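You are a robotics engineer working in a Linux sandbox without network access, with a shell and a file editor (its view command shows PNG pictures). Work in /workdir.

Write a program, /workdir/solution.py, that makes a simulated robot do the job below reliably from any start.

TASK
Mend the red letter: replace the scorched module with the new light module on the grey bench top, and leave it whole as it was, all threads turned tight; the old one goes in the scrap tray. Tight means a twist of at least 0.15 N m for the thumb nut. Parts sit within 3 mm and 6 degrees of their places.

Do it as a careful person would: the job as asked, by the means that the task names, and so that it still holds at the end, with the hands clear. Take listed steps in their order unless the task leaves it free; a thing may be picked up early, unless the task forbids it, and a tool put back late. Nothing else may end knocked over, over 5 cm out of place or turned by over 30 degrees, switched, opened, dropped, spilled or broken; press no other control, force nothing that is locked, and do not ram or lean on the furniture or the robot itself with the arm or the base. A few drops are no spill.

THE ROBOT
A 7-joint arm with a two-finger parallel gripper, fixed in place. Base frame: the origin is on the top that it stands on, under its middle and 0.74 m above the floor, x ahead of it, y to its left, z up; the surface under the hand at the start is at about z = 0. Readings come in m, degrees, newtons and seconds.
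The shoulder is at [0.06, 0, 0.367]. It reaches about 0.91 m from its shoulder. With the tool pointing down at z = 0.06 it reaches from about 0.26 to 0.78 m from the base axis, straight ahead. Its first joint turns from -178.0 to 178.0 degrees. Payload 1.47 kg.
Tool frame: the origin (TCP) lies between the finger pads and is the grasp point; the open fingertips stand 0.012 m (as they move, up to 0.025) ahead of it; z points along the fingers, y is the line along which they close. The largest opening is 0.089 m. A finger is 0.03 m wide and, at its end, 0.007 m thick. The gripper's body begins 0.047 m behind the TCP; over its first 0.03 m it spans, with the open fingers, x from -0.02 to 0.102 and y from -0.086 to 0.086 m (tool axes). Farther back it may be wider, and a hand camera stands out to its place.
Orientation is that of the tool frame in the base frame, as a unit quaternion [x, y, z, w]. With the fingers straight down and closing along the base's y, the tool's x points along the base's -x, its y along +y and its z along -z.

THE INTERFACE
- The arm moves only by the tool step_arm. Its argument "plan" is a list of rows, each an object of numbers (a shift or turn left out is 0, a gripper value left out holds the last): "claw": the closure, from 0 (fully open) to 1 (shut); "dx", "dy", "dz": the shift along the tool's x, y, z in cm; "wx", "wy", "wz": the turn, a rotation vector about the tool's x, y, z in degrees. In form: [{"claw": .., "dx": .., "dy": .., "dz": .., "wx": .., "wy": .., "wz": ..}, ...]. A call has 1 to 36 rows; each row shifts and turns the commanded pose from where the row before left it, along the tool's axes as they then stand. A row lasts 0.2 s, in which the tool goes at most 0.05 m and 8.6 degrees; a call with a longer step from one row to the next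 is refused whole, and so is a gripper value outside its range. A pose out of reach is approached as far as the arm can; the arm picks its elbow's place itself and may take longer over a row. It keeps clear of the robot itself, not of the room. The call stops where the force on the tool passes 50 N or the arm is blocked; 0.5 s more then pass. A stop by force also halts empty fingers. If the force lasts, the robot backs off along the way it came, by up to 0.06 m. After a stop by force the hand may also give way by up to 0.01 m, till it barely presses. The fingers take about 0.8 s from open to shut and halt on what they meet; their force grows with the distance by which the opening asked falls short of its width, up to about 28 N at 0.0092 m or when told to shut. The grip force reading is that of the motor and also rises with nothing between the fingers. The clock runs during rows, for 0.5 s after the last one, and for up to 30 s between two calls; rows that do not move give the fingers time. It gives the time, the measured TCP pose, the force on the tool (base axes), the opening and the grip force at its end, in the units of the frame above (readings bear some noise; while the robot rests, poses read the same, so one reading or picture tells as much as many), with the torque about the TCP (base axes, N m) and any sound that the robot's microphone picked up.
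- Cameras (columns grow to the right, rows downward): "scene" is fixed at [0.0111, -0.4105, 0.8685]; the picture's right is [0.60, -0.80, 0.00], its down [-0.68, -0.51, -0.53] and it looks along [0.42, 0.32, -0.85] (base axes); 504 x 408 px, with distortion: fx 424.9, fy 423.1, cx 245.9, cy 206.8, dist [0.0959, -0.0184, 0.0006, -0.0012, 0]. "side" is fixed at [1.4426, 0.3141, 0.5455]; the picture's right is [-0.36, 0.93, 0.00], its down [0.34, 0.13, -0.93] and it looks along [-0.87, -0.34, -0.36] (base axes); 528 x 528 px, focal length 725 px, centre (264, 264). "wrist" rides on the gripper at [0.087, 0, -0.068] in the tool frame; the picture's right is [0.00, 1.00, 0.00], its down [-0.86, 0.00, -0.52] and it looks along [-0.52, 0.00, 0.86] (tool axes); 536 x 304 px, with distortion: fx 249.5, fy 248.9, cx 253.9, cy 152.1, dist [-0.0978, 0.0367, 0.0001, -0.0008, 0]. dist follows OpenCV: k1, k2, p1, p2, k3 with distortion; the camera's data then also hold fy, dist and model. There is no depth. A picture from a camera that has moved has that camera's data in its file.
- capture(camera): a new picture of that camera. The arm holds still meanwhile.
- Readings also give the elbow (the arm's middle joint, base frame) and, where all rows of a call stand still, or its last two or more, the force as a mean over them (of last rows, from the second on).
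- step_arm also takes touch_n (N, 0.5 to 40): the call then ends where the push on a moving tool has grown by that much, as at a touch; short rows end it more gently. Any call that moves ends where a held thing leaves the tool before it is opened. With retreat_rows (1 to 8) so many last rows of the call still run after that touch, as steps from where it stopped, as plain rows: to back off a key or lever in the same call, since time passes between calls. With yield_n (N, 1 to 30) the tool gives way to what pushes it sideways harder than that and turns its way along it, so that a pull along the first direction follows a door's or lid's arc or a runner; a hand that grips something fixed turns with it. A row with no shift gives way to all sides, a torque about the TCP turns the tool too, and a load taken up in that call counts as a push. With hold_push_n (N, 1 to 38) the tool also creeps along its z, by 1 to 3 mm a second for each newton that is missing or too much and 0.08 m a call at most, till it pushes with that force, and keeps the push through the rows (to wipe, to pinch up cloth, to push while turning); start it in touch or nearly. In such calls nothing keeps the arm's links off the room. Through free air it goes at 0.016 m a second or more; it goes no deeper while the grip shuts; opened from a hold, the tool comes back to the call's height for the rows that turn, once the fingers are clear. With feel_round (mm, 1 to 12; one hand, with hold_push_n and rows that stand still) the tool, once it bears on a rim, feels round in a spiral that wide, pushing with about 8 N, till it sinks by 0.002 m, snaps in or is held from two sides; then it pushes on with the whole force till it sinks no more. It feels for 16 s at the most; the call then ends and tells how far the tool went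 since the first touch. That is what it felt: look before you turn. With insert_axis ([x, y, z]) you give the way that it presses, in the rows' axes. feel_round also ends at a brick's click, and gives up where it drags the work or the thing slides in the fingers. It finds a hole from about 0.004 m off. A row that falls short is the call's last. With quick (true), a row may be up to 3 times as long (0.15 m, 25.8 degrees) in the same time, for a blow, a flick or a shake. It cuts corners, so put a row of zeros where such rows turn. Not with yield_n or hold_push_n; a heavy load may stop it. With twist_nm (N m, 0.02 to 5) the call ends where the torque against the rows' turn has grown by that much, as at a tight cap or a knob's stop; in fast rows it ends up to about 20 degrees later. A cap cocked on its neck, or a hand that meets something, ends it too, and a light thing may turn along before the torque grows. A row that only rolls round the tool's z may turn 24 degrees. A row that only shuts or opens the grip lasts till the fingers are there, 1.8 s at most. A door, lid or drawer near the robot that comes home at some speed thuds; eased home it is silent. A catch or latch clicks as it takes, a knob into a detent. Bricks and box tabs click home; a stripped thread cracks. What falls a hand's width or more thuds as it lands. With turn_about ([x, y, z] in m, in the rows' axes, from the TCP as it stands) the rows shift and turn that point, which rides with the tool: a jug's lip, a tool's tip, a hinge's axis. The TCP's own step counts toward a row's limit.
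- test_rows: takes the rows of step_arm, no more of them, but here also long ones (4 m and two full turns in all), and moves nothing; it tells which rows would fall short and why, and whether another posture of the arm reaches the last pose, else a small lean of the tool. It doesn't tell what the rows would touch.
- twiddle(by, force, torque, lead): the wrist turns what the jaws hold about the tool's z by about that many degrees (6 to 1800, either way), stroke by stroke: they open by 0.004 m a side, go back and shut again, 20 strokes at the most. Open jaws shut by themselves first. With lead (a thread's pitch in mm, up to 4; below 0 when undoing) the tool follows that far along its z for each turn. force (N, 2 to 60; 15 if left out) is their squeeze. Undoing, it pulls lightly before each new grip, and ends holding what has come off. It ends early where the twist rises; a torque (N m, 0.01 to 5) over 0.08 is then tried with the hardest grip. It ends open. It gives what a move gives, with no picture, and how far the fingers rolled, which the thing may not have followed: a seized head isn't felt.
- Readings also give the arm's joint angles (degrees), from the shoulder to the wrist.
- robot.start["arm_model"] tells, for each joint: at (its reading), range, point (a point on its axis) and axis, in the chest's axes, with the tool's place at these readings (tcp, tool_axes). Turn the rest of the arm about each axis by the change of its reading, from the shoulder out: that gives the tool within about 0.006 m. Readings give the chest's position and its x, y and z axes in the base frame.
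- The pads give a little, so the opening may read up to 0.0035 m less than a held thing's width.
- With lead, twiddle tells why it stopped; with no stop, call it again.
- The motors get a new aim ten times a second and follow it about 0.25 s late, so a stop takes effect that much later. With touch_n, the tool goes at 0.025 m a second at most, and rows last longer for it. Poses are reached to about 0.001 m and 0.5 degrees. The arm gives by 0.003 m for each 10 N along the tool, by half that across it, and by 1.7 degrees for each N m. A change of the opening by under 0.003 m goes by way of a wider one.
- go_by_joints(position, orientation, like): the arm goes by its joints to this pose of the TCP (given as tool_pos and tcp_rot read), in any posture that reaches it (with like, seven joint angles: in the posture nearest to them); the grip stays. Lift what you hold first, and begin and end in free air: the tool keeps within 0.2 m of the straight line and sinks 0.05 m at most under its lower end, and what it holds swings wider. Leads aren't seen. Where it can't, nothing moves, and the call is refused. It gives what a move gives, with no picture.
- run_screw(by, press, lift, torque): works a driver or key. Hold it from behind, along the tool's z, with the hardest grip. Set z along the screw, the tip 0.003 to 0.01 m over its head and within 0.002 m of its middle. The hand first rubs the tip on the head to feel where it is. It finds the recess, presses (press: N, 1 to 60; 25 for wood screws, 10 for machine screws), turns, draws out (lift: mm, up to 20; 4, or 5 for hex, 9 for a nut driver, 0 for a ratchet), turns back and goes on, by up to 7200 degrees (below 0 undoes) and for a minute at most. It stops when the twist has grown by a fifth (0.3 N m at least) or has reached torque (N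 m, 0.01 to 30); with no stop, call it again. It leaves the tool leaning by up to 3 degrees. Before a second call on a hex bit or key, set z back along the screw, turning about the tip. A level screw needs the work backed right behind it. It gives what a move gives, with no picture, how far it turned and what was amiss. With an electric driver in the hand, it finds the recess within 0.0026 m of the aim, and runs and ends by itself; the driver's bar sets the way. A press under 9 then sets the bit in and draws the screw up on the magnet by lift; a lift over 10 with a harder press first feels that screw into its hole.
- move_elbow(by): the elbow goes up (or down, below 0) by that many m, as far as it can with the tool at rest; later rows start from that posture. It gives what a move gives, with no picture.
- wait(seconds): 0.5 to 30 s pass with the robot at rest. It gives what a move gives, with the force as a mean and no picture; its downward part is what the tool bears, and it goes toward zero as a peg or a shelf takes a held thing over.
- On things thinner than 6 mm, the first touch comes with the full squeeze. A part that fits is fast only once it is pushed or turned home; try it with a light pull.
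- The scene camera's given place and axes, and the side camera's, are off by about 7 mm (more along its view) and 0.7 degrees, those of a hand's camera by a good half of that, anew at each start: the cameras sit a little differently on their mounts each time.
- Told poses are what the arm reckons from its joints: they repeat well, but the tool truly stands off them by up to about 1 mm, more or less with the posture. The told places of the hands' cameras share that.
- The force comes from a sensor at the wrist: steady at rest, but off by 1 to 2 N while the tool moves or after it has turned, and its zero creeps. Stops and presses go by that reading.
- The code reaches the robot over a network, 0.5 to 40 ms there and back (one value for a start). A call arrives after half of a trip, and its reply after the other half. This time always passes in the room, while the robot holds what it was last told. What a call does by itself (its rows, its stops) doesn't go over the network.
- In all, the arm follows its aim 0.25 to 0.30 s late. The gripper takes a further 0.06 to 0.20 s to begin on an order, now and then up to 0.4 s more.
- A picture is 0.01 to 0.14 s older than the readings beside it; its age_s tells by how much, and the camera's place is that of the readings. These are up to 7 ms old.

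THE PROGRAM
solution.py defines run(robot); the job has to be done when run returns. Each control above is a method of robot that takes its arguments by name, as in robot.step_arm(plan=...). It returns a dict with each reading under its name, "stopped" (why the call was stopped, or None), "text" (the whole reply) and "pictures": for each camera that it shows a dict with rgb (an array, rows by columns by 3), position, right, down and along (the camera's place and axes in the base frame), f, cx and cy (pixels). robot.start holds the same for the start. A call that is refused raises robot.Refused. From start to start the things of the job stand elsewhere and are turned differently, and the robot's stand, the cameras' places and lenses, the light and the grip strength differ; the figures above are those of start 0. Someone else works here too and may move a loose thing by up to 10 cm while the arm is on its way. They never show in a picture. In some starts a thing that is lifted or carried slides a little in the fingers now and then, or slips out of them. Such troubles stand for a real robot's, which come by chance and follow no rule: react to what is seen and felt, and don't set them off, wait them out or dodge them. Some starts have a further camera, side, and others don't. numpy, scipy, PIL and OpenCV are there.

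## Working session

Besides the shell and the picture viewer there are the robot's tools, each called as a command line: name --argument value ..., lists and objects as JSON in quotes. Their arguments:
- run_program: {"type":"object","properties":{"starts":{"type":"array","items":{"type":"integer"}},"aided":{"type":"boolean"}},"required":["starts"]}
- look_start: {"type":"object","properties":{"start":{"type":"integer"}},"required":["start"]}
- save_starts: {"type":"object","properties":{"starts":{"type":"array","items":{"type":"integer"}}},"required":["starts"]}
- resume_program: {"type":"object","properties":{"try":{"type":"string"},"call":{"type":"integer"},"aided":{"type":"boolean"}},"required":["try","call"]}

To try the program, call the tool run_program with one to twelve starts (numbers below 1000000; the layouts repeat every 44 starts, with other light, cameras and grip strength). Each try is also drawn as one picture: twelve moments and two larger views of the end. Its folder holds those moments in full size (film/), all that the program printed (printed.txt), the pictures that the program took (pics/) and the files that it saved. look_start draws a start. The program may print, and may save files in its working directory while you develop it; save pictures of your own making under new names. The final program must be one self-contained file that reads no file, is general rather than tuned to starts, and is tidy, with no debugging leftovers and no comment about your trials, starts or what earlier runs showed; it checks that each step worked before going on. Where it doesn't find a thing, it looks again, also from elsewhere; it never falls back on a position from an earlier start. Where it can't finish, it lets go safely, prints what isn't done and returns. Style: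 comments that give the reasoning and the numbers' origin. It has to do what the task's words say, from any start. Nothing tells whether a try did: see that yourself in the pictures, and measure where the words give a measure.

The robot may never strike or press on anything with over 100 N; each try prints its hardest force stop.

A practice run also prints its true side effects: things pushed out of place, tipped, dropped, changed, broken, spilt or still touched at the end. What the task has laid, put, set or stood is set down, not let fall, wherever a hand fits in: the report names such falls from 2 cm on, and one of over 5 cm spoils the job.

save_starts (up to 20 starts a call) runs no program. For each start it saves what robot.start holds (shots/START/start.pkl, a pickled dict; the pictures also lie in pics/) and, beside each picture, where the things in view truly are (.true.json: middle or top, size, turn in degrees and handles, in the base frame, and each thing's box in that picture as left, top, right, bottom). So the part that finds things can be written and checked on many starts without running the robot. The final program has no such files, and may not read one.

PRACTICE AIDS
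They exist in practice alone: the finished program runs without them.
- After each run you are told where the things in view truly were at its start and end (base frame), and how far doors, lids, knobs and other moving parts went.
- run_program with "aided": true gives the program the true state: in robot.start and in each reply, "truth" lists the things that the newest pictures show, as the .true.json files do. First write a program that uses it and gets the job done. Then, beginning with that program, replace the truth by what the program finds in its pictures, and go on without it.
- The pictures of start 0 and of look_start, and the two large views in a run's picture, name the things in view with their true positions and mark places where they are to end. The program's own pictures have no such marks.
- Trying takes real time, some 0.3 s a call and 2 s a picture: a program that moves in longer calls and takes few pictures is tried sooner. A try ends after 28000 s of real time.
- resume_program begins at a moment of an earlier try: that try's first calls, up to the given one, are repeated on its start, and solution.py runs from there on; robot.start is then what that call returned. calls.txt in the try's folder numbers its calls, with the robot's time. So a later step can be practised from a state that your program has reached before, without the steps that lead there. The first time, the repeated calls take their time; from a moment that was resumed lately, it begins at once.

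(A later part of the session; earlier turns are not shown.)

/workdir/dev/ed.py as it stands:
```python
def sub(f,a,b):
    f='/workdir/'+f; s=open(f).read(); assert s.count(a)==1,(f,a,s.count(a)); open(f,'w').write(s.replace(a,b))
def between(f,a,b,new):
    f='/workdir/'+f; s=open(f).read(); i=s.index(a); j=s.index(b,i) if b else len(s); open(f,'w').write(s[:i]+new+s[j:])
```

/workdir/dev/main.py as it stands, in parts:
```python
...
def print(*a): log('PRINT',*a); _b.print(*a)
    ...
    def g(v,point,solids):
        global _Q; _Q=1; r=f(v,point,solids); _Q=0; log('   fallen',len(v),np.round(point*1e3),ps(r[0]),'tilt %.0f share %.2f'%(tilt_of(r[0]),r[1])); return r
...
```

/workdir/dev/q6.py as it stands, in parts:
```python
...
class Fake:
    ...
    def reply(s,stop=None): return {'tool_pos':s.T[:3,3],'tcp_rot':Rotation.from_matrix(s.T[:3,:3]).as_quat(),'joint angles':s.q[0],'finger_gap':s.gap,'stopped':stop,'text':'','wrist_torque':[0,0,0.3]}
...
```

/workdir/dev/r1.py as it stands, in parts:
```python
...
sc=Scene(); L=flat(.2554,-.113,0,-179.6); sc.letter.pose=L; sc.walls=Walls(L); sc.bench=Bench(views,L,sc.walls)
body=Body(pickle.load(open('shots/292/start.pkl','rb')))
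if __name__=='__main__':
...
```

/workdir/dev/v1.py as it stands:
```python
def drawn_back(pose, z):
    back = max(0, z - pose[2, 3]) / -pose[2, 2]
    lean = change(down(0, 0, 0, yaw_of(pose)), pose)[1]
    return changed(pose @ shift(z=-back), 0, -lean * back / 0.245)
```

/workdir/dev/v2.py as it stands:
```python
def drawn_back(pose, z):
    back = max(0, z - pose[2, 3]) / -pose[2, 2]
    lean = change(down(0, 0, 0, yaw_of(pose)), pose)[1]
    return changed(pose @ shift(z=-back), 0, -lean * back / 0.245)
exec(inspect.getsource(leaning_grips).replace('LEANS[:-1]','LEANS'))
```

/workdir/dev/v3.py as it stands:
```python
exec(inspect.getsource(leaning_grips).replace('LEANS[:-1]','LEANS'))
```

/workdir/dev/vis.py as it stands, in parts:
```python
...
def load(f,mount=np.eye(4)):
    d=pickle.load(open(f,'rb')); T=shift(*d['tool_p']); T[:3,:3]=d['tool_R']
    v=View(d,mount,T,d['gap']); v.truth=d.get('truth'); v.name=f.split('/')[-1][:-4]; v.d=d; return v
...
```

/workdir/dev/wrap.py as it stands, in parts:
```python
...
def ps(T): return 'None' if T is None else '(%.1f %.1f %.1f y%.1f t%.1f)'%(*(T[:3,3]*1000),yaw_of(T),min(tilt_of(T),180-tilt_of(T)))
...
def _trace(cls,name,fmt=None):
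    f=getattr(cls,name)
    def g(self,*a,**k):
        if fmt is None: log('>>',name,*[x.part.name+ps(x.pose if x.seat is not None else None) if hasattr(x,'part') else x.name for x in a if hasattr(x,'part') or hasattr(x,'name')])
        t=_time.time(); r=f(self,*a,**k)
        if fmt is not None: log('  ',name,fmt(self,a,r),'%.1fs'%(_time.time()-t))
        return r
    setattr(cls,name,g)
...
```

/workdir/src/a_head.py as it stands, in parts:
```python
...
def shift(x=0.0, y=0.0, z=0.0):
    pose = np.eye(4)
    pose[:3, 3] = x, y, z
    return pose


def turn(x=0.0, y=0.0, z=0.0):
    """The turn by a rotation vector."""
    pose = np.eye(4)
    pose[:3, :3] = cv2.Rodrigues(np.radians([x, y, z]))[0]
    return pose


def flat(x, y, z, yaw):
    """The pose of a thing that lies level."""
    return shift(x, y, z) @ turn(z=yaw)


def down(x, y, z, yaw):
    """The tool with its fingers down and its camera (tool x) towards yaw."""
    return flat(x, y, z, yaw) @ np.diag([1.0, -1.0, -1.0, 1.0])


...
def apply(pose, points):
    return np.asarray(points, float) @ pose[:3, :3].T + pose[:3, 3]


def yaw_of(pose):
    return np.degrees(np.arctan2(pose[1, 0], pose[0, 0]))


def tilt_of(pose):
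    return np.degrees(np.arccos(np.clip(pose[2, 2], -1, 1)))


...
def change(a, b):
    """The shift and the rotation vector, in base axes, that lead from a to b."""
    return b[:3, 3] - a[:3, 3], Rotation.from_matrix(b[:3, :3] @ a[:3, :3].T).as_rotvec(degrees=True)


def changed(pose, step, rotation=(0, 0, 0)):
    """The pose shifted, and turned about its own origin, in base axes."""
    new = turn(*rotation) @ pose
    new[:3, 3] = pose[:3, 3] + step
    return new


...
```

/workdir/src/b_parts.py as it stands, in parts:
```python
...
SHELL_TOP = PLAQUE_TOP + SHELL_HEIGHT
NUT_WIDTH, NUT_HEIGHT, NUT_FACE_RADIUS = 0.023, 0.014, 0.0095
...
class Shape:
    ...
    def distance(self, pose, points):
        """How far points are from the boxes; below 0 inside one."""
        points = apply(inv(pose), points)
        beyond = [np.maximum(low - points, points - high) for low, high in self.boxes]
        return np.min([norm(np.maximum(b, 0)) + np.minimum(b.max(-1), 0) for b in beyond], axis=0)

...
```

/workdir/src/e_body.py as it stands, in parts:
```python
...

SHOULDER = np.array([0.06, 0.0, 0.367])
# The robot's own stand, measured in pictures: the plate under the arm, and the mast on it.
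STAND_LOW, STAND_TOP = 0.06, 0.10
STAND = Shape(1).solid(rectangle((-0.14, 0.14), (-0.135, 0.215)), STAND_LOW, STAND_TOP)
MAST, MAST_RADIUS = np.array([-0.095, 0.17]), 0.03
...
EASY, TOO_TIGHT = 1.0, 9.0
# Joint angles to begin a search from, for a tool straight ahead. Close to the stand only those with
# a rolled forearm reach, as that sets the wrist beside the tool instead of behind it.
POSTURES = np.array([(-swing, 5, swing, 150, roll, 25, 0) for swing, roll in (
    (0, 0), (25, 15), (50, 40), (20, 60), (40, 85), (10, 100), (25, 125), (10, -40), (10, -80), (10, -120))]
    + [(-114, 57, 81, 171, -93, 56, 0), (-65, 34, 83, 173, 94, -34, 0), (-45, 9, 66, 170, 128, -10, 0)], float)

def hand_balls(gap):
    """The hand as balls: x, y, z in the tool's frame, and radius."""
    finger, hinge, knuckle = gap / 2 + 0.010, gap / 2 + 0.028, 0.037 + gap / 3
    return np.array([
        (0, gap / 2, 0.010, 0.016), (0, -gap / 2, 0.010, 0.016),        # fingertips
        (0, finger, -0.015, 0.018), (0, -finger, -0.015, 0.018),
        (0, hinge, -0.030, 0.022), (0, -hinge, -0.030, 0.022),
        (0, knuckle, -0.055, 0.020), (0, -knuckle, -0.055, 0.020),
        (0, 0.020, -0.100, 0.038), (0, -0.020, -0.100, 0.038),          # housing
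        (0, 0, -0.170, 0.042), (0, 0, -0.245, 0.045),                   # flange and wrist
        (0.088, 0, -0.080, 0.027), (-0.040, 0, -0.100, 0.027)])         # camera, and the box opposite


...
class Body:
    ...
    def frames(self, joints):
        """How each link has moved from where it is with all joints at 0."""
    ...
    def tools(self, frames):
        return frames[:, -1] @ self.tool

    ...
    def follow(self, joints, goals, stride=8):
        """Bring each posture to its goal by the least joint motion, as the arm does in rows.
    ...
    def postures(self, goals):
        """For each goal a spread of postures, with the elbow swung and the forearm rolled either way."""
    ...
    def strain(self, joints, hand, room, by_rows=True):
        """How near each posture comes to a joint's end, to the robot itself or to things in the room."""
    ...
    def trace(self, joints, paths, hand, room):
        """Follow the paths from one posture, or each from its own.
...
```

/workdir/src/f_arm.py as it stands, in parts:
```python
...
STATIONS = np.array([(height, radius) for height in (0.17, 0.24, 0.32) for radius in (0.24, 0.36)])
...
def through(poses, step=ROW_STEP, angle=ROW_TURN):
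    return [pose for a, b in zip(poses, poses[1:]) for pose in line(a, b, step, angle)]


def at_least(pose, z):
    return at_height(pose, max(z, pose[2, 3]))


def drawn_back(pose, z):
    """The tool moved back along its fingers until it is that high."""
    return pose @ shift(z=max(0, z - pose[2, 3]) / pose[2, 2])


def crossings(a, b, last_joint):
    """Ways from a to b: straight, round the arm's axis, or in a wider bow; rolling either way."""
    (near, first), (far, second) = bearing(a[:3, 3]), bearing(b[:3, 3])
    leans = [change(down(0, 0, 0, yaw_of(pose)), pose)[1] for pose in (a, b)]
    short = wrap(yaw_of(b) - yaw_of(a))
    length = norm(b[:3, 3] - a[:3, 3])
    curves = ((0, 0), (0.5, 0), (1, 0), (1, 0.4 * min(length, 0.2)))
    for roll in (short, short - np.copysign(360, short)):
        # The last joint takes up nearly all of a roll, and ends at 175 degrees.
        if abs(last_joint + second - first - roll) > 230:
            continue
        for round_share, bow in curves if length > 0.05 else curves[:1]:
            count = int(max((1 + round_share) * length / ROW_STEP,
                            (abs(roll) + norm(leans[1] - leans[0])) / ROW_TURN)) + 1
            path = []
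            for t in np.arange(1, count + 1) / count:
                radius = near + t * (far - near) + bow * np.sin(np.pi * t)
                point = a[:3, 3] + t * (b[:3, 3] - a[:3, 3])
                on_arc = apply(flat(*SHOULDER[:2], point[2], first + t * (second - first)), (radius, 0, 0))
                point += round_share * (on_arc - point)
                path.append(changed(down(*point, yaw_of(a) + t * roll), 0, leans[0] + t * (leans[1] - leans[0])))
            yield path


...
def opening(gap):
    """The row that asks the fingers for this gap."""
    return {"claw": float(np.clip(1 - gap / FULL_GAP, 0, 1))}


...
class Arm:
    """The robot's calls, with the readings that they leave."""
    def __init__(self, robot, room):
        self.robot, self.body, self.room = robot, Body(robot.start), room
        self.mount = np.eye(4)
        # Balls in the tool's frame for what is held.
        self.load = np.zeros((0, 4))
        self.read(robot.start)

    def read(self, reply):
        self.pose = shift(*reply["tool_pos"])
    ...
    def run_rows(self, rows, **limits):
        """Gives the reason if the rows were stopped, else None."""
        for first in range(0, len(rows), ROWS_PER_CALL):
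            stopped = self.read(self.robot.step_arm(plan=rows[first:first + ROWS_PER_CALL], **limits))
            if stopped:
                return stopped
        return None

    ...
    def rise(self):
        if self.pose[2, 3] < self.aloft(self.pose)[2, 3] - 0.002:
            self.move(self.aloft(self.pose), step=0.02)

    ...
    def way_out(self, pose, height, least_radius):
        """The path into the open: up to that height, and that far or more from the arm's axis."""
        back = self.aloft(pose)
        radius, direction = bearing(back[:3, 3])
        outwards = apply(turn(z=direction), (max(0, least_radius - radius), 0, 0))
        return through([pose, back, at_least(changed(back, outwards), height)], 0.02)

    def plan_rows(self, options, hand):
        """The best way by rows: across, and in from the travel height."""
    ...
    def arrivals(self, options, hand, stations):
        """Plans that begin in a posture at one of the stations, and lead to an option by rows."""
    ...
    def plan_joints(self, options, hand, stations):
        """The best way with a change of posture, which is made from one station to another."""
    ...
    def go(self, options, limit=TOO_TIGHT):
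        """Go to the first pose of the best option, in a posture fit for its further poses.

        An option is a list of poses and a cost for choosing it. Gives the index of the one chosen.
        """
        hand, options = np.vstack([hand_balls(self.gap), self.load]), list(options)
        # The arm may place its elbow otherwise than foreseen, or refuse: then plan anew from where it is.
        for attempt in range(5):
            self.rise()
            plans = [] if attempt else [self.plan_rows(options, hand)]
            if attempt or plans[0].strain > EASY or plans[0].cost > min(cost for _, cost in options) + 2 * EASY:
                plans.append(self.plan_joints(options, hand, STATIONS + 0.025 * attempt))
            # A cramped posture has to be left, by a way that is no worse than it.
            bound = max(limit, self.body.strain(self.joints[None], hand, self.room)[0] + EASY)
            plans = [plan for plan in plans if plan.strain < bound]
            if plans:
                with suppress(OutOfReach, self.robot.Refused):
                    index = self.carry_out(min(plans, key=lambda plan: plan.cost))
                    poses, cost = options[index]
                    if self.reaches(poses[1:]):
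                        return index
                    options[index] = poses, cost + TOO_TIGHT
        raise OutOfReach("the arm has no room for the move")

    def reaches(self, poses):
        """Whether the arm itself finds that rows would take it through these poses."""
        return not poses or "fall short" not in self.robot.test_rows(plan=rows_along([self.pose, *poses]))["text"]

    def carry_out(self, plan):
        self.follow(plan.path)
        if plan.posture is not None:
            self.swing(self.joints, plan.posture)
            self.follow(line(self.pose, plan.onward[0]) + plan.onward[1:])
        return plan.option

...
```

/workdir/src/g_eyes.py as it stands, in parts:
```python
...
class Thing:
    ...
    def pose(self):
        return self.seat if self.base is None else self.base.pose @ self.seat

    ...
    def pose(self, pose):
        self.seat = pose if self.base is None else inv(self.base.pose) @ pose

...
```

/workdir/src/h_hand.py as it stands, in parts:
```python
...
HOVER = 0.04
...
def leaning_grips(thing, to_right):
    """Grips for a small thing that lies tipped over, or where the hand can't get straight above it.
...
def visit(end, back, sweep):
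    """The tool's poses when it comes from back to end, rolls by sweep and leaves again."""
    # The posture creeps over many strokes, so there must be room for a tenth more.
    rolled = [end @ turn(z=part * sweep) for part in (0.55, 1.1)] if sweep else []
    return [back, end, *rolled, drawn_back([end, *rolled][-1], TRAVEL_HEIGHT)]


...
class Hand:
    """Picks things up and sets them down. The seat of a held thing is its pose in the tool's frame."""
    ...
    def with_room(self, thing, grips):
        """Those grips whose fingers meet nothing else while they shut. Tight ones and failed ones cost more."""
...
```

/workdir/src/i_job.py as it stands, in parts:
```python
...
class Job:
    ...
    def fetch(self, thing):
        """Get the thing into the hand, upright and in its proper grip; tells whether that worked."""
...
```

```bash
cd /workdir; cat > dev/r2.py <<'E'
__name__='x'
exec(open('/workdir/dev/r1.py').read())
if len(sys.argv)>1: exec(open(sys.argv[1]).read())
class R_:
    start=pickle.load(open('shots/292/start.pkl','rb'))
arm=Arm(R_,sc.room); arm.joints=np.array([-7, 43, -122, 170, -130, -49, -26.]); arm.pose=body.tools(body.frames(arm.joints[None]))[0]; arm.gap=0.0325
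h=Hand(arm,None,sc); m=sc.new_module
for t in (sc.shell,sc.plate): t.base,t.seat=None,shift(5,5)
for P in (flat(.0244,-.1418,0,95.9),flat(-0.029,-0.134,0,-85),flat(-0.077,-0.117,0,169),flat(-0.048,-0.115,0,0),flat(0.046,-0.126,0,-85)):
    m.seat=P; G=leaning_grips(m,True); grips=list(h.with_room(m,G)); ends=[P@g.pose for g in grips]; hand=hand_balls(arm.gap)
    lean=lambda T:round(180-tilt_of(T))*np.sign(T[2,0]+1e-9)
    print(ps(P),len(G),len(grips),sorted({lean(e) for e in ends}))
    opts=[(visit(e,e@shift(z=-HOVER),0),g.cost) for e,g in zip(ends,grips)]
    Q=body.postures(ends); n=Q.shape[1]; Q,e=body.follow(Q.reshape(-1,7),np.repeat(ends,n,0)); s=(body.strain(Q,hand,sc.room)+100*(e>.002)).reshape(-1,n)
    for k in np.argsort(s.min(1))[:3]: q=Q[k*n+s[k].argmin()]; print('   static',ps(ends[k]),lean(ends[k]),'%.1f'%s[k].min(),np.round(q),*parts(body,q[None],hand,sc.room))
    for p in (arm.plan_rows(opts,hand),arm.plan_joints(opts,hand,STATIONS)): print('   plan %.1f %.1f'%p[:2],ps(ends[p.option]))
E
python dev/r2.py dev/v2.py
```

```text
(24.4 -141.8 0.0 yaw 95.90 tilt 0.00) 168 162 [np.float64(-28.0), np.float64(-16.0), np.float64(0.0), np.float64(16.0), np.float64(28.0), np.float64(40.0), np.float64(50.0)]
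   static (25.1 -148.7 27.8 yaw 95.90 tilt 140.00) 40.0 3.7 [-76.  27. -15. 155.   3.  39. 169.] [1.76 0.   3.72 1.11 0.  ] [4] [11]
   static (23.3 -148.6 27.8 yaw 80.90 tilt 140.00) 40.0 5.4 [-133.   29.   25.  153.  -25.   44. -163.] [0.  0.  5.4 0.  0. ] [5] [11]
   static (20.0 -151.6 26.2 yaw 65.90 tilt 130.00) 50.0 7.9 [-129.   35.   16.  144.   -9.   53. -168.] [1.22 0.   7.86 0.   0.  ] [5] [11]
   plan 116.6 13.2 (24.6 -143.9 28.7 yaw -84.10 tilt 152.00)
   plan 27.4 20.5 (20.0 -151.6 26.2 yaw 65.90 tilt 130.00)
(-29.0 -134.0 0.0 yaw -85.00 tilt 0.00) 168 162 [np.float64(-28.0), np.float64(-16.0), np.float64(0.0), np.float64(16.0), np.float64(28.0), np.float64(40.0), np.float64(50.0)]
   static (-28.4 -140.9 27.8 yaw 95.00 tilt 140.00) 40.0 8.9 [-69.  31. -30. 155.   8.  38. 156.] [0.   0.   8.85 0.   0.  ] [4] [11]
   static (-30.2 -140.8 27.8 yaw 80.00 tilt 140.00) 40.0 12.7 [-137.   28.   19.  151.  -29.   45. -169.] [ 1.65  0.   12.69  0.    0.  ] [5] [11]
   static (-33.5 -143.7 26.2 yaw 65.00 tilt 130.00) 50.0 14.3 [-99.  36. -17. 141.  10.  55. 168.] [ 1.13  0.   14.29  0.    0.  ] [5] [8]
   plan 118.9 12.7 (-30.2 -140.8 27.8 yaw 80.00 tilt 140.00)
   plan 27.7 21.3 (-28.4 -140.9 27.8 yaw 95.00 tilt 140.00)
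(-77.0 -117.0 0.0 yaw 169.00 tilt 0.00) 168 162 [np.float64(-28.0), np.float64(-16.0), np.float64(0.0), np.float64(16.0), np.float64(28.0), np.float64(40.0), np.float64(50.0)]
   static (-76.3 -127.7 26.2 yaw 94.00 tilt 130.00) 50.0 13.1 [-82.  38. -26. 146.  -3.  47. 159.] [ 0.    0.   13.06  0.    0.  ] [4] [11]
   static (-79.0 -127.5 26.2 yaw 79.00 tilt 130.00) 50.0 17.0 [-105.   35.  -13.  142.   -8.   52.  169.] [ 1.9   0.   16.98  0.    0.  ] [5] [11]
   static (-73.5 -127.1 26.2 yaw 109.00 tilt 130.00) 50.0 18.9 [-134.   35.   21.  147.  -51.   59. -170.] [ 2.36  0.   18.9   0.93  0.  ] [4] [11]
   plan 122.8 17.0 (-79.0 -127.5 26.2 yaw 79.00 tilt 130.00)
   plan 122.0 15.0 (-76.3 -127.7 26.2 yaw 94.00 tilt 130.00)
(-48.0 -115.0 0.0 yaw 0.00 tilt 0.00) 168 162 [np.float64(-28.0), np.float64(-16.0), np.float64(0.0), np.float64(16.0), np.float64(28.0), np.float64(40.0), np.float64(50.0)]
   static (-50.8 -125.3 26.2 yaw 75.00 tilt 130.00) 50.0 18.8 [-102.   35.  -14.  144.   -2.   51.  169.] [ 1.95  0.   18.85  0.    0.  ] [5] [11]
   static (-48.0 -125.7 26.2 yaw 90.00 tilt 130.00) 50.0 20.7 [-104.   33.   -7.  146.  -16.   49.  175.] [10.38  0.   20.71  0.    0.  ] [0] [11]
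   static (-48.0 -121.9 27.8 yaw 90.00 tilt 140.00) 40.0 24.4 [-134.   27.   15.  154.  -37.   44. -172.] [ 4.35  0.   24.36  0.    0.  ] [0] [11]
   plan 129.6 21.8 (-50.8 -125.3 26.2 yaw 75.00 tilt 130.00)
   plan 127.8 20.7 (-48.0 -125.7 26.2 yaw 90.00 tilt 130.00)
(46.0 -126.0 0.0 yaw -85.00 tilt 0.00) 168 162 [np.float64(-28.0), np.float64(-16.0), np.float64(0.0), np.float64(16.0), np.float64(28.0), np.float64(40.0), np.float64(50.0)]
   static (46.6 -132.9 27.8 yaw 95.00 tilt 140.00) 40.0 16.7 [-129.   30.   28.  156.  -33.   44. -160.] [ 0.    0.   16.68  0.    0.  ] [4] [11]
   static (41.5 -135.7 26.2 yaw 65.00 tilt 130.00) 50.0 18.5 [-89.  34. -14. 148.  21.  52. 170.] [ 2.88  0.   18.53  0.    0.  ] [5] [11]
   static (44.8 -132.8 27.8 yaw 80.00 tilt 140.00) 40.0 21.0 [-112.   25.   11.  157.   -8.   38. -172.] [ 5.27  0.   21.02  0.    0.  ] [5] [11]
   plan 133.0 30.6 (45.0 -126.1 28.2 yaw -175.00 tilt 164.00)
   plan 129.7 20.5 (41.5 -135.7 26.2 yaw 65.00 tilt 130.00)
```

```bash
cd /workdir; cat > dev/r3.py <<'E'
s=open('/workdir/dev/r2.py').read(); exec(s[:s.index('for P in')])
P=m.seat=flat(.0244,-.1418,0,95.9); grips=list(h.with_room(m,leaning_grips(m,True))); ends=[P@g.pose for g in grips]; hand=hand_balls(arm.gap)
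Q=body.postures(ends); n=Q.shape[1]; Q,e=body.follow(Q.reshape(-1,7),np.repeat(ends,n,0)); s=(body.strain(Q,hand,sc.room)+100*(e>.002)).reshape(-1,n)
for k in np.argsort(s.min(1))[:2]:
    q=Q[k*n+s[k].argmin()][None]; e=ends[k]; hv=e@shift(z=-HOVER)
    for T in through([e,hv],0.02)+arm.way_out(hv,0.24,0.24):
        q,_=body.follow(q,T[None]); print(ps(T),np.round(q[0]),*parts(body,q,hand,sc.room),apply(T,(0,0,-.245)),'%.3f %.3f'%(sc.bench.distance(apply(T,(0,0,-.245))),sc.walls.distance(apply(T,(0,0,-.245)))))
    print()
E
python dev/r3.py dev/v2.py
```

```text
(26.4 -161.5 43.1 yaw 95.90 tilt 140.00) [-75.  24. -16. 154.   2.  43. 170.] [2.46 0.   0.7  1.11 0.  ] [0] [11] [ 0.04 -0.32  0.23] 0.060 0.176
(27.8 -174.3 58.4 yaw 95.90 tilt 140.00) [-74.  21. -17. 152.   1.  48. 171.] [3.21 0.   0.3  2.6  0.  ] [0] [11] [ 0.04 -0.33  0.25] 0.055 0.164
(28.8 -184.0 70.0 yaw 95.90 tilt 142.48) [-74.  17. -18. 153.  -0.  48. 171.] [3.97 0.   0.   1.31 0.  ] [0] [11] [ 0.04 -0.33  0.26] 0.059 0.162
(29.8 -193.7 81.7 yaw 95.90 tilt 144.97) [-73.  13. -19. 154.  -1.  48. 172.] [4.9  0.   0.   0.31 0.  ] [0] [13] [ 0.04 -0.33  0.28] 0.068 0.161
(30.8 -203.4 93.3 yaw 95.90 tilt 147.45) [-73.  10. -19. 154.  -2.  49. 173.] [6.   0.   0.   0.31 0.  ] [0] [13] [ 0.04 -0.33  0.3 ] 0.077 0.160
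(31.8 -213.2 105.0 yaw 95.90 tilt 149.93) [-73.   6. -20. 154.  -3.  49. 173.] [7.22 0.   0.   0.31 0.  ] [0] [13] [ 0.04 -0.34  0.32] 0.081 0.159
(31.3 -216.7 124.3 yaw 95.90 tilt 149.93) [-73.   3. -20. 154.  -5.  54. 174.] [8.86 0.   0.   0.   0.  ] [0] [13] [ 0.04 -0.34  0.34] 0.091 0.156
(30.8 -220.2 143.6 yaw 95.90 tilt 149.93) [-73.  -1. -21. 153.  -6.  58. 175.] [10.29  0.    0.    0.    0.  ] [0] [13] [ 0.04 -0.34  0.36] 0.095 0.152
(30.4 -223.8 162.9 yaw 95.90 tilt 149.93) [-73.  -4. -21. 152.  -7.  62. 176.] [11.46  0.    0.    0.    0.  ] [0] [13] [ 0.04 -0.35  0.37] 0.105 0.149
(29.9 -227.3 182.1 yaw 95.90 tilt 149.93) [-73.  -7. -20. 150.  -7.  66. 176.] [12.36  0.    0.    0.    0.  ] [0] [13] [ 0.04 -0.35  0.39] 0.124 0.145
(29.4 -230.8 201.4 yaw 95.90 tilt 149.93) [-73.  -9. -20. 148.  -8.  70. 176.] [13.02  0.    0.    0.    0.  ] [14] [13] [ 0.04 -0.35  0.41] 0.143 0.142
(29.0 -234.4 220.7 yaw 95.90 tilt 149.93) [-73. -11. -20. 146.  -8.  74. 177.] [13.46  0.    0.    0.    0.  ] [14] [13] [ 0.04 -0.36  0.43] 0.163 0.138
(28.5 -237.9 240.0 yaw 95.90 tilt 149.93) [-73. -13. -20. 144.  -8.  78. 177.] [13.72  0.    0.    0.    0.  ] [14] [13] [ 0.04 -0.36  0.45] 0.182 0.134

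(21.3 -161.3 43.1 yaw 80.90 tilt 140.00) [-135.   27.   27.  152.  -22.   47. -165.] [0.   0.   0.86 0.05 0.  ] [1] [11] [-0.   -0.32  0.23] 0.068 0.178
(19.2 -174.0 58.4 yaw 80.90 tilt 140.00) [-136.   24.   30.  150.  -19.   51. -167.] [0.42 0.   0.51 0.35 0.  ] [1] [11] [-0.01 -0.33  0.25] 0.064 0.165
(17.7 -183.7 70.0 yaw 80.90 tilt 142.48) [-137.   20.   32.  151.  -17.   51. -169.] [1.48 0.   0.   0.   0.  ] [1] [11] [-0.01 -0.33  0.26] 0.072 0.164
(16.1 -193.3 81.7 yaw 80.90 tilt 144.97) [-138.   16.   34.  152.  -14.   51. -171.] [3.47 0.   0.   0.   0.  ] [1] [13] [-0.01 -0.33  0.28] 0.078 0.163
(14.6 -203.0 93.3 yaw 80.90 tilt 147.45) [-139.   12.   36.  153.  -11.   51. -173.] [6.68 0.   0.   0.   0.  ] [1] [13] [-0.01 -0.33  0.3 ] 0.086 0.162
(13.1 -212.6 105.0 yaw 80.90 tilt 149.93) [-140.    8.   37.  153.   -8.   50. -176.] [11.36  0.    0.    0.    0.  ] [1] [13] [-0.01 -0.33  0.32] 0.095 0.161
(12.4 -215.7 124.3 yaw 80.90 tilt 149.93) [-141.    4.   39.  153.   -4.   54. -179.] [18.86  0.    0.    0.    0.  ] [1] [13] [-0.01 -0.34  0.34] 0.100 0.158
(11.7 -218.8 143.6 yaw 80.90 tilt 149.93) [-141.   -0.   39.  152.   -1.   58. -181.] [27.08  0.    0.    0.    0.  ] [1] [13] [-0.01 -0.34  0.36] 0.104 0.155
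(11.0 -221.9 162.9 yaw 80.90 tilt 149.93) [-141.   -4.   40.  151.    1.   62. -184.] [35.13  0.    0.    0.    0.  ] [1] [13] [-0.01 -0.34  0.37] 0.113 0.152
(10.3 -225.0 182.1 yaw 80.90 tilt 149.93) [-140.   -7.   39.  149.    3.   66. -186.] [42.44  0.    0.    0.    0.  ] [14] [13] [-0.01 -0.35  0.39] 0.124 0.149
(9.6 -228.2 201.4 yaw 80.90 tilt 149.93) [-140.  -10.   39.  148.    4.   70. -187.] [48.81  0.    0.    0.    0.  ] [14] [13] [-0.01 -0.35  0.41] 0.143 0.146
(8.9 -231.3 220.7 yaw 80.90 tilt 149.93) [-140.  -13.   38.  146.    5.   74. -188.] [54.21  0.    0.    0.    0.  ] [14] [13] [-0.01 -0.35  0.43] 0.163 0.142
(8.3 -234.4 240.0 yaw 80.90 tilt 149.93) [-140.  -15.   38.  144.    6.   78. -189.] [58.74  0.    0.    0.    0.  ] [14] [13] [-0.01 -0.36  0.45] 0.182 0.139
```

```bash
cd /workdir; cat > dev/v4.py <<'E'
POSTURES=np.vstack([POSTURES,(-58, 45, 45, 150, -48, 57, 0)])
E
cat dev/v3.py dev/v4.py > dev/v34.py; cat dev/v1.py dev/v3.py dev/v4.py > dev/v134.py
sed -i 's/    print(ps(P),len(G).*/    print(ps(P))/; s/np.argsort(s.min(1))\[:3\]: q=Q/np.argsort(s.min(1))[:1]: q=Q/' dev/r2.py
python dev/r2.py dev/v34.py; echo; python dev/r2.py dev/v134.py
```

```text
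(24.4 -141.8 0.0 yaw 95.90 tilt 0.00)
   static (25.1 -148.7 27.8 yaw 95.90 tilt 140.00) 40.0 3.7 [-76.  27. -15. 155.   3.  39. 169.] [1.76 0.   3.72 1.11 0.  ] [4] [11]
   plan 117.7 13.2 (24.6 -143.9 28.7 yaw -84.10 tilt 152.00)
   plan 15.9 7.9 (20.0 -151.6 26.2 yaw 65.90 tilt 130.00)
(-29.0 -134.0 0.0 yaw -85.00 tilt 0.00)
   static (-28.4 -140.9 27.8 yaw 95.00 tilt 140.00) 40.0 8.9 [-69.  31. -30. 155.   8.  38. 156.] [0.   0.   8.85 0.   0.  ] [4] [11]
   plan 121.1 12.7 (-30.2 -140.8 27.8 yaw 80.00 tilt 140.00)
   plan 32.9 26.3 (-28.4 -140.9 27.8 yaw 95.00 tilt 140.00)
(-77.0 -117.0 0.0 yaw 169.00 tilt 0.00)
   static (-76.3 -127.7 26.2 yaw 94.00 tilt 130.00) 50.0 13.1 [-82.  38. -26. 146.  -3.  47. 159.] [ 0.    0.   13.06  0.    0.  ] [4] [11]
   plan 130.9 21.9 (-79.0 -127.5 26.2 yaw 79.00 tilt 130.00)
   plan 130.5 22.7 (-79.0 -127.5 26.2 yaw 79.00 tilt 130.00)
(-48.0 -115.0 0.0 yaw 0.00 tilt 0.00)
   static (-50.8 -125.3 26.2 yaw 75.00 tilt 130.00) 50.0 18.8 [-102.   35.  -14.  144.   -2.   51.  169.] [ 1.95  0.   18.85  0.    0.  ] [5] [11]
   plan 131.4 21.8 (-50.8 -125.3 26.2 yaw 75.00 tilt 130.00)
   plan 131.4 21.8 (-50.8 -125.3 26.2 yaw 75.00 tilt 130.00)
(46.0 -126.0 0.0 yaw -85.00 tilt 0.00)
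   static (46.6 -132.9 27.8 yaw 95.00 tilt 140.00) 40.0 16.7 [-129.   30.   28.  156.  -33.   44. -160.] [ 0.    0.   16.68  0.    0.  ] [4] [11]
   plan 132.8 30.3 (45.0 -126.1 28.2 yaw -175.00 tilt 164.00)
   plan 128.3 18.5 (41.5 -135.7 26.2 yaw 65.00 tilt 130.00)

(24.4 -141.8 0.0 yaw 95.90 tilt 0.00)
   static (25.1 -148.7 27.8 yaw 95.90 tilt 140.00) 40.0 3.7 [-76.  27. -15. 155.   3.  39. 169.] [1.76 0.   3.72 1.11 0.  ] [4] [11]
   plan 116.6 13.2 (24.6 -143.9 28.7 yaw -84.10 tilt 152.00)
   plan 27.4 20.5 (20.0 -151.6 26.2 yaw 65.90 tilt 130.00)
(-29.0 -134.0 0.0 yaw -85.00 tilt 0.00)
   static (-28.4 -140.9 27.8 yaw 95.00 tilt 140.00) 40.0 8.9 [-69.  31. -30. 155.   8.  38. 156.] [0.   0.   8.85 0.   0.  ] [4] [11]
   plan 118.9 12.7 (-30.2 -140.8 27.8 yaw 80.00 tilt 140.00)
   plan 27.7 21.3 (-28.4 -140.9 27.8 yaw 95.00 tilt 140.00)
(-77.0 -117.0 0.0 yaw 169.00 tilt 0.00)
   static (-76.3 -127.7 26.2 yaw 94.00 tilt 130.00) 50.0 13.1 [-82.  38. -26. 146.  -3.  47. 159.] [ 0.    0.   13.06  0.    0.  ] [4] [11]
   plan 122.8 17.0 (-79.0 -127.5 26.2 yaw 79.00 tilt 130.00)
   plan 122.0 15.0 (-76.3 -127.7 26.2 yaw 94.00 tilt 130.00)
(-48.0 -115.0 0.0 yaw 0.00 tilt 0.00)
   static (-50.8 -125.3 26.2 yaw 75.00 tilt 130.00) 50.0 18.8 [-102.   35.  -14.  144.   -2.   51.  169.] [ 1.95  0.   18.85  0.    0.  ] [5] [11]
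   plan 129.6 21.8 (-50.8 -125.3 26.2 yaw 75.00 tilt 130.00)
   plan 127.8 20.7 (-48.0 -125.7 26.2 yaw 90.00 tilt 130.00)
(46.0 -126.0 0.0 yaw -85.00 tilt 0.00)
   static (46.6 -132.9 27.8 yaw 95.00 tilt 140.00) 40.0 16.7 [-129.   30.   28.  156.  -33.   44. -160.] [ 0.    0.   16.68  0.    0.  ] [4] [11]
   plan 133.0 30.6 (45.0 -126.1 28.2 yaw -175.00 tilt 164.00)
   plan 129.7 20.5 (41.5 -135.7 26.2 yaw 65.00 tilt 130.00)
```

```bash
cd /workdir; cat > dev/r3.py <<'E'
s=open('/workdir/dev/r2.py').read(); exec(s[:s.index('for P in')])
P=m.seat=flat(.0244,-.1418,0,95.9); grips=list(h.with_room(m,leaning_grips(m,True))); ends=[P@g.pose for g in grips]; hand=hand_balls(arm.gap)
opts=[(visit(e,e@shift(z=-HOVER),0),g.cost) for e,g in zip(ends,grips)]
A=arm.arrivals(opts,hand,STATIONS)
def room(points): return np.minimum(arm.room(points), points[..., 2] - SHELL_TOP - NUT_HEIGHT) - 0.02
paths = [arm.way_out(arm.pose, *station) for station in STATIONS]
lv,_,lefts=body.trace(arm.joints, paths, hand, arm.room); print(lv,np.round(lefts))
for p in sorted(A,key=lambda p:p.strain)[:14]:
    sw=[max(body.strain((left + t * (p.posture - left))[None], hand, room, by_rows=False)[0] for t in np.linspace(0, 1, 24)[1:]) for left in lefts]
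    print('%.1f %.1f'%p[:2],ps(ends[p.option]),np.round(p.posture),np.round(sw))
E
python dev/r3.py dev/v34.py;python dev/r3.py dev/v134.py
```

```text
[ 0.87 15.46  0.87  7.4   0.87  8.45] [[ -26.   38.  -98.  151. -127.  -50.  -17.]
 [ -49.   48.  -78.  124. -123.  -59.   -9.]
 [ -18.   44. -113.  146. -134.  -63.  -13.]
 [ -43.   46.  -88.  120. -129.  -68.   -5.]
 [ -15.   47. -123.  138. -141.  -77.  -10.]
 [ -40.   45.  -97.  113. -135.  -79.   -2.]]
6.5 5.4 (23.3 -148.6 27.8 yaw 80.90 tilt 140.00) [   1.   30. -111.  129.   13.  103.  155.] [ 45. 268.  66. 283.  85. 300.]
6.6 5.4 (23.3 -148.6 27.8 yaw 80.90 tilt 140.00) [ -9.  27. -96. 136.  16.  89. 157.] [ 65. 242.  58. 267.  86. 296.]
6.9 5.4 (23.3 -148.6 27.8 yaw 80.90 tilt 140.00) [-24.  31. -77. 139.  23.  79. 154.] [ 68. 227.  58. 267.  98. 313.]
7.0 5.4 (23.3 -148.6 27.8 yaw 80.90 tilt 140.00) [-19.  54. -84. 137.  38.  90. 138.] [ 48. 237.  67. 296. 114. 364.]
6.7 5.4 (23.3 -148.6 27.8 yaw 80.90 tilt 140.00) [-14.  52. -96. 134.  30.  98. 139.] [ 37. 240.  61. 289.  96. 343.]
6.6 5.4 (23.3 -148.6 27.8 yaw 80.90 tilt 140.00) [ -10.   50. -107.  128.   23.  109.  138.] [ 33. 257.  61. 294.  89. 335.]
7.5 5.9 (23.3 -148.6 27.8 yaw 80.90 tilt 140.00) [-54.  10. -47. 140.   5.  74. 173.] [ 74. 186.  54. 219.  70. 262.]
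8.2 7.9 (20.0 -151.6 26.2 yaw 65.90 tilt 130.00) [-77.  21. -34. 129.  11.  84. 173.] [ 65. 192.  41. 238.  78. 296.]
7.6 7.9 (20.0 -151.6 26.2 yaw 65.90 tilt 130.00) [-73.  22. -38. 129.  12.  85. 172.] [ 65. 197.  43. 243.  81. 301.]
7.2 7.9 (20.0 -151.6 26.2 yaw 65.90 tilt 130.00) [-142.   20.   32.  129.   -5.   83. -170.] [ 74.  66.  73.  68.  59. 131.]
7.9 7.9 (20.0 -151.6 26.2 yaw 65.90 tilt 130.00) [-144.   10.   34.  127.   -1.   94. -173.] [ 25.  63.  16. 102.   7. 170.]
7.9 7.9 (20.0 -151.6 26.2 yaw 65.90 tilt 130.00) [-137.   19.   27.  130.   -4.   83. -171.] [ 59.  60.  57.  76.  45. 140.]
7.3 7.9 (20.0 -151.6 26.2 yaw 65.90 tilt 130.00) [-69.  23. -42. 129.  14.  85. 170.] [ 51. 203.  46. 249.  85. 307.]
9.7 7.9 (20.0 -151.6 26.2 yaw 65.90 tilt 130.00) [-131.   18.   21.  130.   -2.   83. -173.] [ 46.  60.  43.  84.  33. 150.]
[ 0.87 15.46  0.87  7.4   0.87  8.45] [[ -26.   38.  -98.  151. -127.  -50.  -17.]
 [ -49.   48.  -78.  124. -123.  -59.   -9.]
 [ -18.   44. -113.  146. -134.  -63.  -13.]
 [ -43.   46.  -88.  120. -129.  -68.   -5.]
 [ -15.   47. -123.  138. -141.  -77.  -10.]
 [ -40.   45.  -97.  113. -135.  -79.   -2.]]
5.8 3.7 (25.1 -148.7 27.8 yaw 95.90 tilt 140.00) [  18.   40. -122.  135.   16.   96.  143.] [ 51. 259.  60. 271.  73. 282.]
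5.9 3.7 (25.1 -148.7 27.8 yaw 95.90 tilt 140.00) [  14.   36. -111.  143.   21.   82.  146.] [ 65. 231.  53. 250.  75. 270.]
5.9 3.7 (25.1 -148.7 27.8 yaw 95.90 tilt 140.00) [  1.  31. -93. 147.  24.  69. 148.] [ 86. 213.  53. 240.  83. 276.]
5.9 3.7 (25.1 -148.7 27.8 yaw 95.90 tilt 140.00) [   6.   55. -116.  134.   25.  102.  130.] [ 34. 254.  58. 285.  79. 318.]
5.9 3.7 (25.1 -148.7 27.8 yaw 95.90 tilt 140.00) [   4.   56. -105.  142.   33.   91.  131.] [ 48. 234.  56. 275.  86. 320.]
6.0 3.7 (25.1 -148.7 27.8 yaw 95.90 tilt 140.00) [ -1.  56. -92. 145.  42.  82. 130.] [ 68. 228.  62. 278. 103. 334.]
6.1 5.4 (23.3 -148.6 27.8 yaw 80.90 tilt 140.00) [  11.   38. -122.  135.   18.   97.  151.] [ 40. 240.  49. 251.  62. 263.]
6.1 5.4 (23.3 -148.6 27.8 yaw 80.90 tilt 140.00) [   6.   34. -111.  143.   22.   83.  153.] [ 48. 213.  43. 233.  62. 256.]
6.2 5.4 (23.3 -148.6 27.8 yaw 80.90 tilt 140.00) [ -7.  28. -93. 147.  25.  70. 154.] [ 74. 199.  41. 227.  69. 258.]
6.3 5.4 (23.3 -148.6 27.8 yaw 80.90 tilt 140.00) [-10.  54. -92. 144.  43.  83. 137.] [ 51. 208.  50. 260.  86. 318.]
6.2 5.4 (23.3 -148.6 27.8 yaw 80.90 tilt 140.00) [  -4.   54. -105.  141.   34.   93.  138.] [ 35. 211.  45. 253.  73. 300.]
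6.2 5.4 (23.3 -148.6 27.8 yaw 80.90 tilt 140.00) [  -2.   53. -117.  134.   26.  104.  138.] [ 24. 232.  45. 261.  67. 293.]
6.9 7.9 (20.0 -151.6 26.2 yaw 65.90 tilt 130.00) [  -2.   33. -118.  131.   19.  100.  159.] [ 28. 236.  43. 248.  58. 258.]
6.9 7.9 (20.0 -151.6 26.2 yaw 65.90 tilt 130.00) [  -8.   28. -106.  139.   21.   85.  162.] [ 43. 209.  39. 226.  58. 246.]
```

```bash
cd /workdir; python - <<'E'
exec(open('/workdir/dev/ed.py').read())
sub('src/f_arm.py','''    """The tool moved back along its fingers until it is that high."""
    return pose @ shift(z=max(0, z - pose[2, 3]) / pose[2, 2])
''','''    """The tool moved back along its fingers until it is that high.

    A leaning tool rights itself meanwhile, just so that the wrist goes straight up and needs no more room.
    """
    back = max(0, z - pose[2, 3]) / -pose[2, 2]
    return changed(pose @ shift(z=-back), 0, -lean_of(pose) * back / WRIST)
''')
sub('src/f_arm.py','''def drawn_back(pose, z):''','''def lean_of(tool):
    """The rotation vector by which a tool is off pointing straight down."""
    return change(down(0, 0, 0, yaw_of(tool)), tool)[1]


def drawn_back(pose, z):''')
sub('src/f_arm.py','''    leans = [change(down(0, 0, 0, yaw_of(pose)), pose)[1] for pose in (a, b)]
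''','''    leans = lean_of(a), lean_of(b)
''')
sub('src/e_body.py','''(0, 0, -0.245, 0.045),                   # flange''','''(0, 0, -WRIST, 0.045),                   # flange''')
sub('src/e_body.py','''SHOULDER = np.array([0.06, 0.0, 0.367])
''','''SHOULDER = np.array([0.06, 0.0, 0.367])
# How far the wrist is behind the TCP.
WRIST = 0.245
''')
sub('src/e_body.py','''# a rolled forearm reach, as that sets the wrist beside the tool instead of behind it.
''','''# a rolled forearm reach, as that sets the wrist beside the tool instead of behind it.
# The last is for a tool that leans away from the stand.
''')
sub('src/e_body.py','''(-45, 9, 66, 170, 128, -10, 0)], float)''','''(-45, 9, 66, 170, 128, -10, 0),
       (-58, 45, 45, 150, -48, 57, 0)], float)''')
sub('src/f_arm.py','''        self.read(robot.start)
''','''        self.read(robot.start)
        self.home = at_least(self.pose, STATIONS[:, 0].max())
''')
between('src/f_arm.py','''        for attempt in range(5):
''','''            # A cramped posture has''','''        for attempt in range(7):
            self.rise()
            if attempt == 4:
                if min(plan.strain for plan in self.arrivals(options, hand, STATIONS)) > limit:
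                    break
                self.unwind(hand)
            plans = [] if attempt % 4 else [self.plan_rows(options, hand)]
            if not plans or plans[0].strain > EASY or plans[0].cost > min(cost for _, cost in options) + 2 * EASY:
                plans.append(self.plan_joints(options, hand, STATIONS + 0.03 * (attempt % 4)))
''')
sub('src/f_arm.py','''    def reaches(self, poses):''','''    def unwind(self, hand):
        """In a corner the arm has no room to change its posture: go where it began, and take a plain one there."""
        options = [([self.home @ turn(z=roll)], 0) for roll in range(0, 360, 45)]
        for planner in (self.plan_rows, partial(self.plan_joints, stations=STATIONS)):
            plan = planner(options, hand)
            if plan.strain < TOO_TIGHT:
                with suppress(OutOfReach, self.robot.Refused):
                    self.carry_out(plan)

    def reaches(self, poses):''')
E
cat dev/ed.py; sed -n '/    def go(/,/    def unwind/p' src/f_arm.py; cat dev/main.py
```

```text
def sub(f,a,b):
    f='/workdir/'+f; s=open(f).read(); assert s.count(a)==1,(f,a,s.count(a)); open(f,'w').write(s.replace(a,b))
def between(f,a,b,new):
    f='/workdir/'+f; s=open(f).read(); i=s.index(a); j=s.index(b,i) if b else len(s); open(f,'w').write(s[:i]+new+s[j:])
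    def go(self, options, limit=TOO_TIGHT):
        """Go to the first pose of the best option, in a posture fit for its further poses.

        An option is a list of poses and a cost for choosing it. Gives the index of the one chosen.
        """
        hand, options = np.vstack([hand_balls(self.gap), self.load]), list(options)
        # The arm may place its elbow otherwise than foreseen, or refuse: then plan anew from where it is.
        for attempt in range(7):
            self.rise()
            if attempt == 4:
                if min(plan.strain for plan in self.arrivals(options, hand, STATIONS)) > limit:
                    break
                self.unwind(hand)
            plans = [] if attempt % 4 else [self.plan_rows(options, hand)]
            if not plans or plans[0].strain > EASY or plans[0].cost > min(cost for _, cost in options) + 2 * EASY:
                plans.append(self.plan_joints(options, hand, STATIONS + 0.03 * (attempt % 4)))
            # A cramped posture has to be left, by a way that is no worse than it.
            bound = max(limit, self.body.strain(self.joints[None], hand, self.room)[0] + EASY)
            plans = [plan for plan in plans if plan.strain < bound]
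            if plans:
                with suppress(OutOfReach, self.robot.Refused):
                    index = self.carry_out(min(plans, key=lambda plan: plan.cost))
                    poses, cost = options[index]
                    if self.reaches(poses[1:]):
                        return index
                    options[index] = poses, cost + TOO_TIGHT
        raise OutOfReach("the arm has no room for the move")

    def unwind(self, hand):
for _c in (Job,Hand,Eyes):
    for _n in [n for n,v in vars(_c).items() if type(v).__name__=='function' and not n.startswith('_') and n not in ('on_stud','height_over','look_down','clearance','tool_for','steps','new_grip','confirm','still_there','places_aside','check_hold','open_up','with_room','take_over','places_round')]: _trace(_c,_n)
_run=run
def print(*a): log('PRINT',*a); _b.print(*a)
_blobs=blobs
def blobs(v,m,*a):
    r=_blobs(v,m,*a); log('   blobs',m.__name__,*[np.round(x*1e3) for x in r[:6]]); return r
def _fp(f):
    def g(v,point,solids):
        global _Q; _Q=1; r=f(v,point,solids); _Q=0; log('   fallen',len(v),np.round(point*1e3),ps(r[0]),'tilt %.0f share %.2f'%(tilt_of(r[0]),r[1])); return r
    return g
SIGNS={k:(c,_fp(f)) for k,(c,f) in SIGNS.items()}
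_fl=Eyes.find_loose
def _fl2(s,thing):
    pickle.dump(([([n for n,v in globals().items() if v is sh][0],p) for sh,p in s.scene.solids(thing)],thing.part.name,thing.pose),open('loose_%04d.pkl'%s.arm.robot.n,'wb'))
    _fl(s,thing); log('   FOUND',thing.part.name,ps(thing.pose),'tilt %.0f'%tilt_of(thing.pose),'mid',apply(thing.pose,thing.part.middle)*1e3); s.arm.robot.tr(thing.part.name.replace('red ',''))
Eyes.find_loose=_fl2
_ch=Hand.check_hold
def _ch2(s):
    global _Q; _Q=1; a=s.thing.seat
    try: v=_ch(s)
    finally: _Q=0
    r=s.arm.robot; t=[x for x in r.true(s.thing.part.name.replace('red ','letter ')) if apart(x,s.thing.pose)<0.02] if r.truth else []
    log('   held',s.thing.part.name,'moved',*[np.round(x*k,1) for x,k in zip(change(a,s.thing.seat),(1e3,1))],'share %.2f'%_fit([v],s.thing.part.shape,s.thing.pose,FIXED,2)[1],ps(s.thing.pose),'true',*map(ps,t)); return v
Hand.check_hold=_ch2
_cf=Eyes.confirm
def _cf2(s,v,t):
    global _Q; _Q=1; a=t.pose; r=_cf(s,v,t); _Q=0
    log('   confirm',t.part.name,ps(a),'->',ps(t.pose),'share %.2f'%_fit([v],t.part.shape,t.pose,LEVEL if not r else FIXED,6 if not r else 2,s.scene.solids(t))[1],'' if r else 'UNSEEN'); return r
Eyes.confirm=_cf2
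def run(robot):
    try: _run(globals().get('Spy2',Spy)(robot))
    except Exception: log(_tb.format_exc()); _b.print(_tb.format_exc()[-300:])
    log('END')
```

```bash
cd /workdir; python - <<'E'
exec(open('/workdir/dev/ed.py').read())
between('src/f_arm.py','''        hand, options = np.vstack([hand_balls(self.gap), self.load]), list(options)
''','''            # A cramped posture has''','''        hand = np.vstack([hand_balls(self.gap), self.load])
        try:
            return self.go_directly(list(options), hand, limit)
        except OutOfReach:
            if min(plan.strain for plan in self.arrivals(options, hand, STATIONS)) > limit:
                raise
        self.unwind(hand)
        return self.go_directly(list(options), hand, limit)

    def go_directly(self, options, hand, limit):
        """The arm may place its elbow otherwise than foreseen, or refuse: then plan anew from where it is."""
        for attempt in range(5):
            self.rise()
            plans = [] if attempt else [self.plan_rows(options, hand)]
            if attempt or plans[0].strain > EASY or plans[0].cost > min(cost for _, cost in options) + 2 * EASY:
                plans.append(self.plan_joints(options, hand, STATIONS + 0.025 * attempt))
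''')
E
cat >> dev/wrap.py <<'E'

_trace(Arm,'unwind')
E
cat > dev/r4.py <<'E'
s=open('/workdir/dev/q6.py').read(); exec(s[:s.index('def dry')])
s=open('/workdir/dev/r1.py').read(); __name__='x'; exec(s[s.index("R='runs"):])
r=Fake(pickle.load(open('shots/292/start.pkl','rb'))); j=r.j=Job(r); j.scene.letter.pose,j.scene.walls,j.scene.bench=L,sc.walls,sc.bench; sc=j.scene; r.room=sc.room
for t in (sc.shell,sc.plate): t.base,t.seat=None,shift(5,5)
r.q=np.array([[-7, 43, -122, 170, -130, -49, -26.]]); r.T=body.tools(body.frames(r.q))[0]; j.arm.read(r.reply())
j.arm.look=lambda *a:None; j.eyes.confirm=lambda *a:True; j.hand.check_hold=lambda:None; j.hand.height_over=lambda p:0
def so(a,b):
    r.width=b; j.arm.run_rows([opening(0)]); return True
j.hand.shut_on=so; m=sc.new_module; m.seat=flat(.0244,-.1418,0,95.9); print(j.fetch(m),r.w)
E
python dev/r4.py -v 2>&1 | grep -v "cross\|leave" | cut -c1-140
```

```text
      rows n2 cost 136.3 strain 32.8
      joints h0.17 cost 144.1 strain 39.5 [ -31.   33.  -94.  177.  -98.  -33. -122.]
      joints h0.20 cost 142.6 strain 39.5 [ -44.    9.  -78.  168. -138.  -13.  -79.]
      joints h0.22 cost 144.4 strain 39.5 [ -31.   33.  -94.  177.  -98.  -33. -122.]
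      joints h0.25 cost 144.2 strain 39.5 [ -31.   33.  -94.  177.  -98.  -33. -122.]
      joints h0.27 cost 144.0 strain 39.5 [ -31.   33.  -94.  177.  -98.  -33. -122.]
      rows n144 cost 116.6 strain 13.2
      joints h0.17 cost 30.2 strain 23.9 [  -2.   53. -117.  134.   26.  104.  138.]
      joints h0.20 cost 72.3 strain 66.1 [-10.  29. -93. 141.  23.  75. 155.]
      joints h0.22 cost 125.4 strain 116.2 [-57.  -1. -37. 136.  -5.  74. 173.]
      joints h0.25 cost 209.6 strain 102.6 [-51.  -7. -50. 145.  -6.  70. 183.]
      joints h0.27 cost 250.0 strain 144.7 [-121.   -7.   24.  139.   -3.   69.  -12.]
      rows n8 cost 0.3 strain 0.0
    (438.7 195.3 322.8 yaw 180.00 tilt 180.00) [  76.   47.  -84.   95. -133.  -83.  -13.] 0.0
Traceback (most recent call last):
  File "/workdir/dev/r4.py", line 9, in <module>
    j.hand.shut_on=so; m=sc.new_module; m.seat=flat(.0244,-.1418,0,95.9); print(j.fetch(m),r.w)
                                                                                ~~~~~~~^^^
  File "/workdir/src/i_job.py", line 91, in fetch
    if self.hand.pick(thing, leaning_grips(thing, not scrap)):
       ~~~~~~~~~~~~~~^^^^^^^^^^^^^^^^^^^^^^^^^^^^^^^^^^^^^^^^
  File "/workdir/src/h_hand.py", line 157, in pick
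    grip = self.grasp(thing, grips, limit)
  File "/workdir/src/h_hand.py", line 119, in grasp
    grip = grips[self.arm.go([(visit(end, end @ shift(z=-HOVER), grip.sweep), grip.cost)
                 ~~~~~~~~~~~^^^^^^^^^^^^^^^^^^^^^^^^^^^^^^^^^^^^^^^^^^^^^^^^^^^^^^^^^^^^
  File "<string>", line 36, in go
  File "/workdir/src/f_arm.py", line 242, in go
    self.unwind(hand)
    ~~~~~~~~~~~^^^^^^
  File "/workdir/src/f_arm.py", line 268, in unwind
    plan = planner(options, hand)
TypeError: pj() got an unexpected keyword argument 'stations'
```

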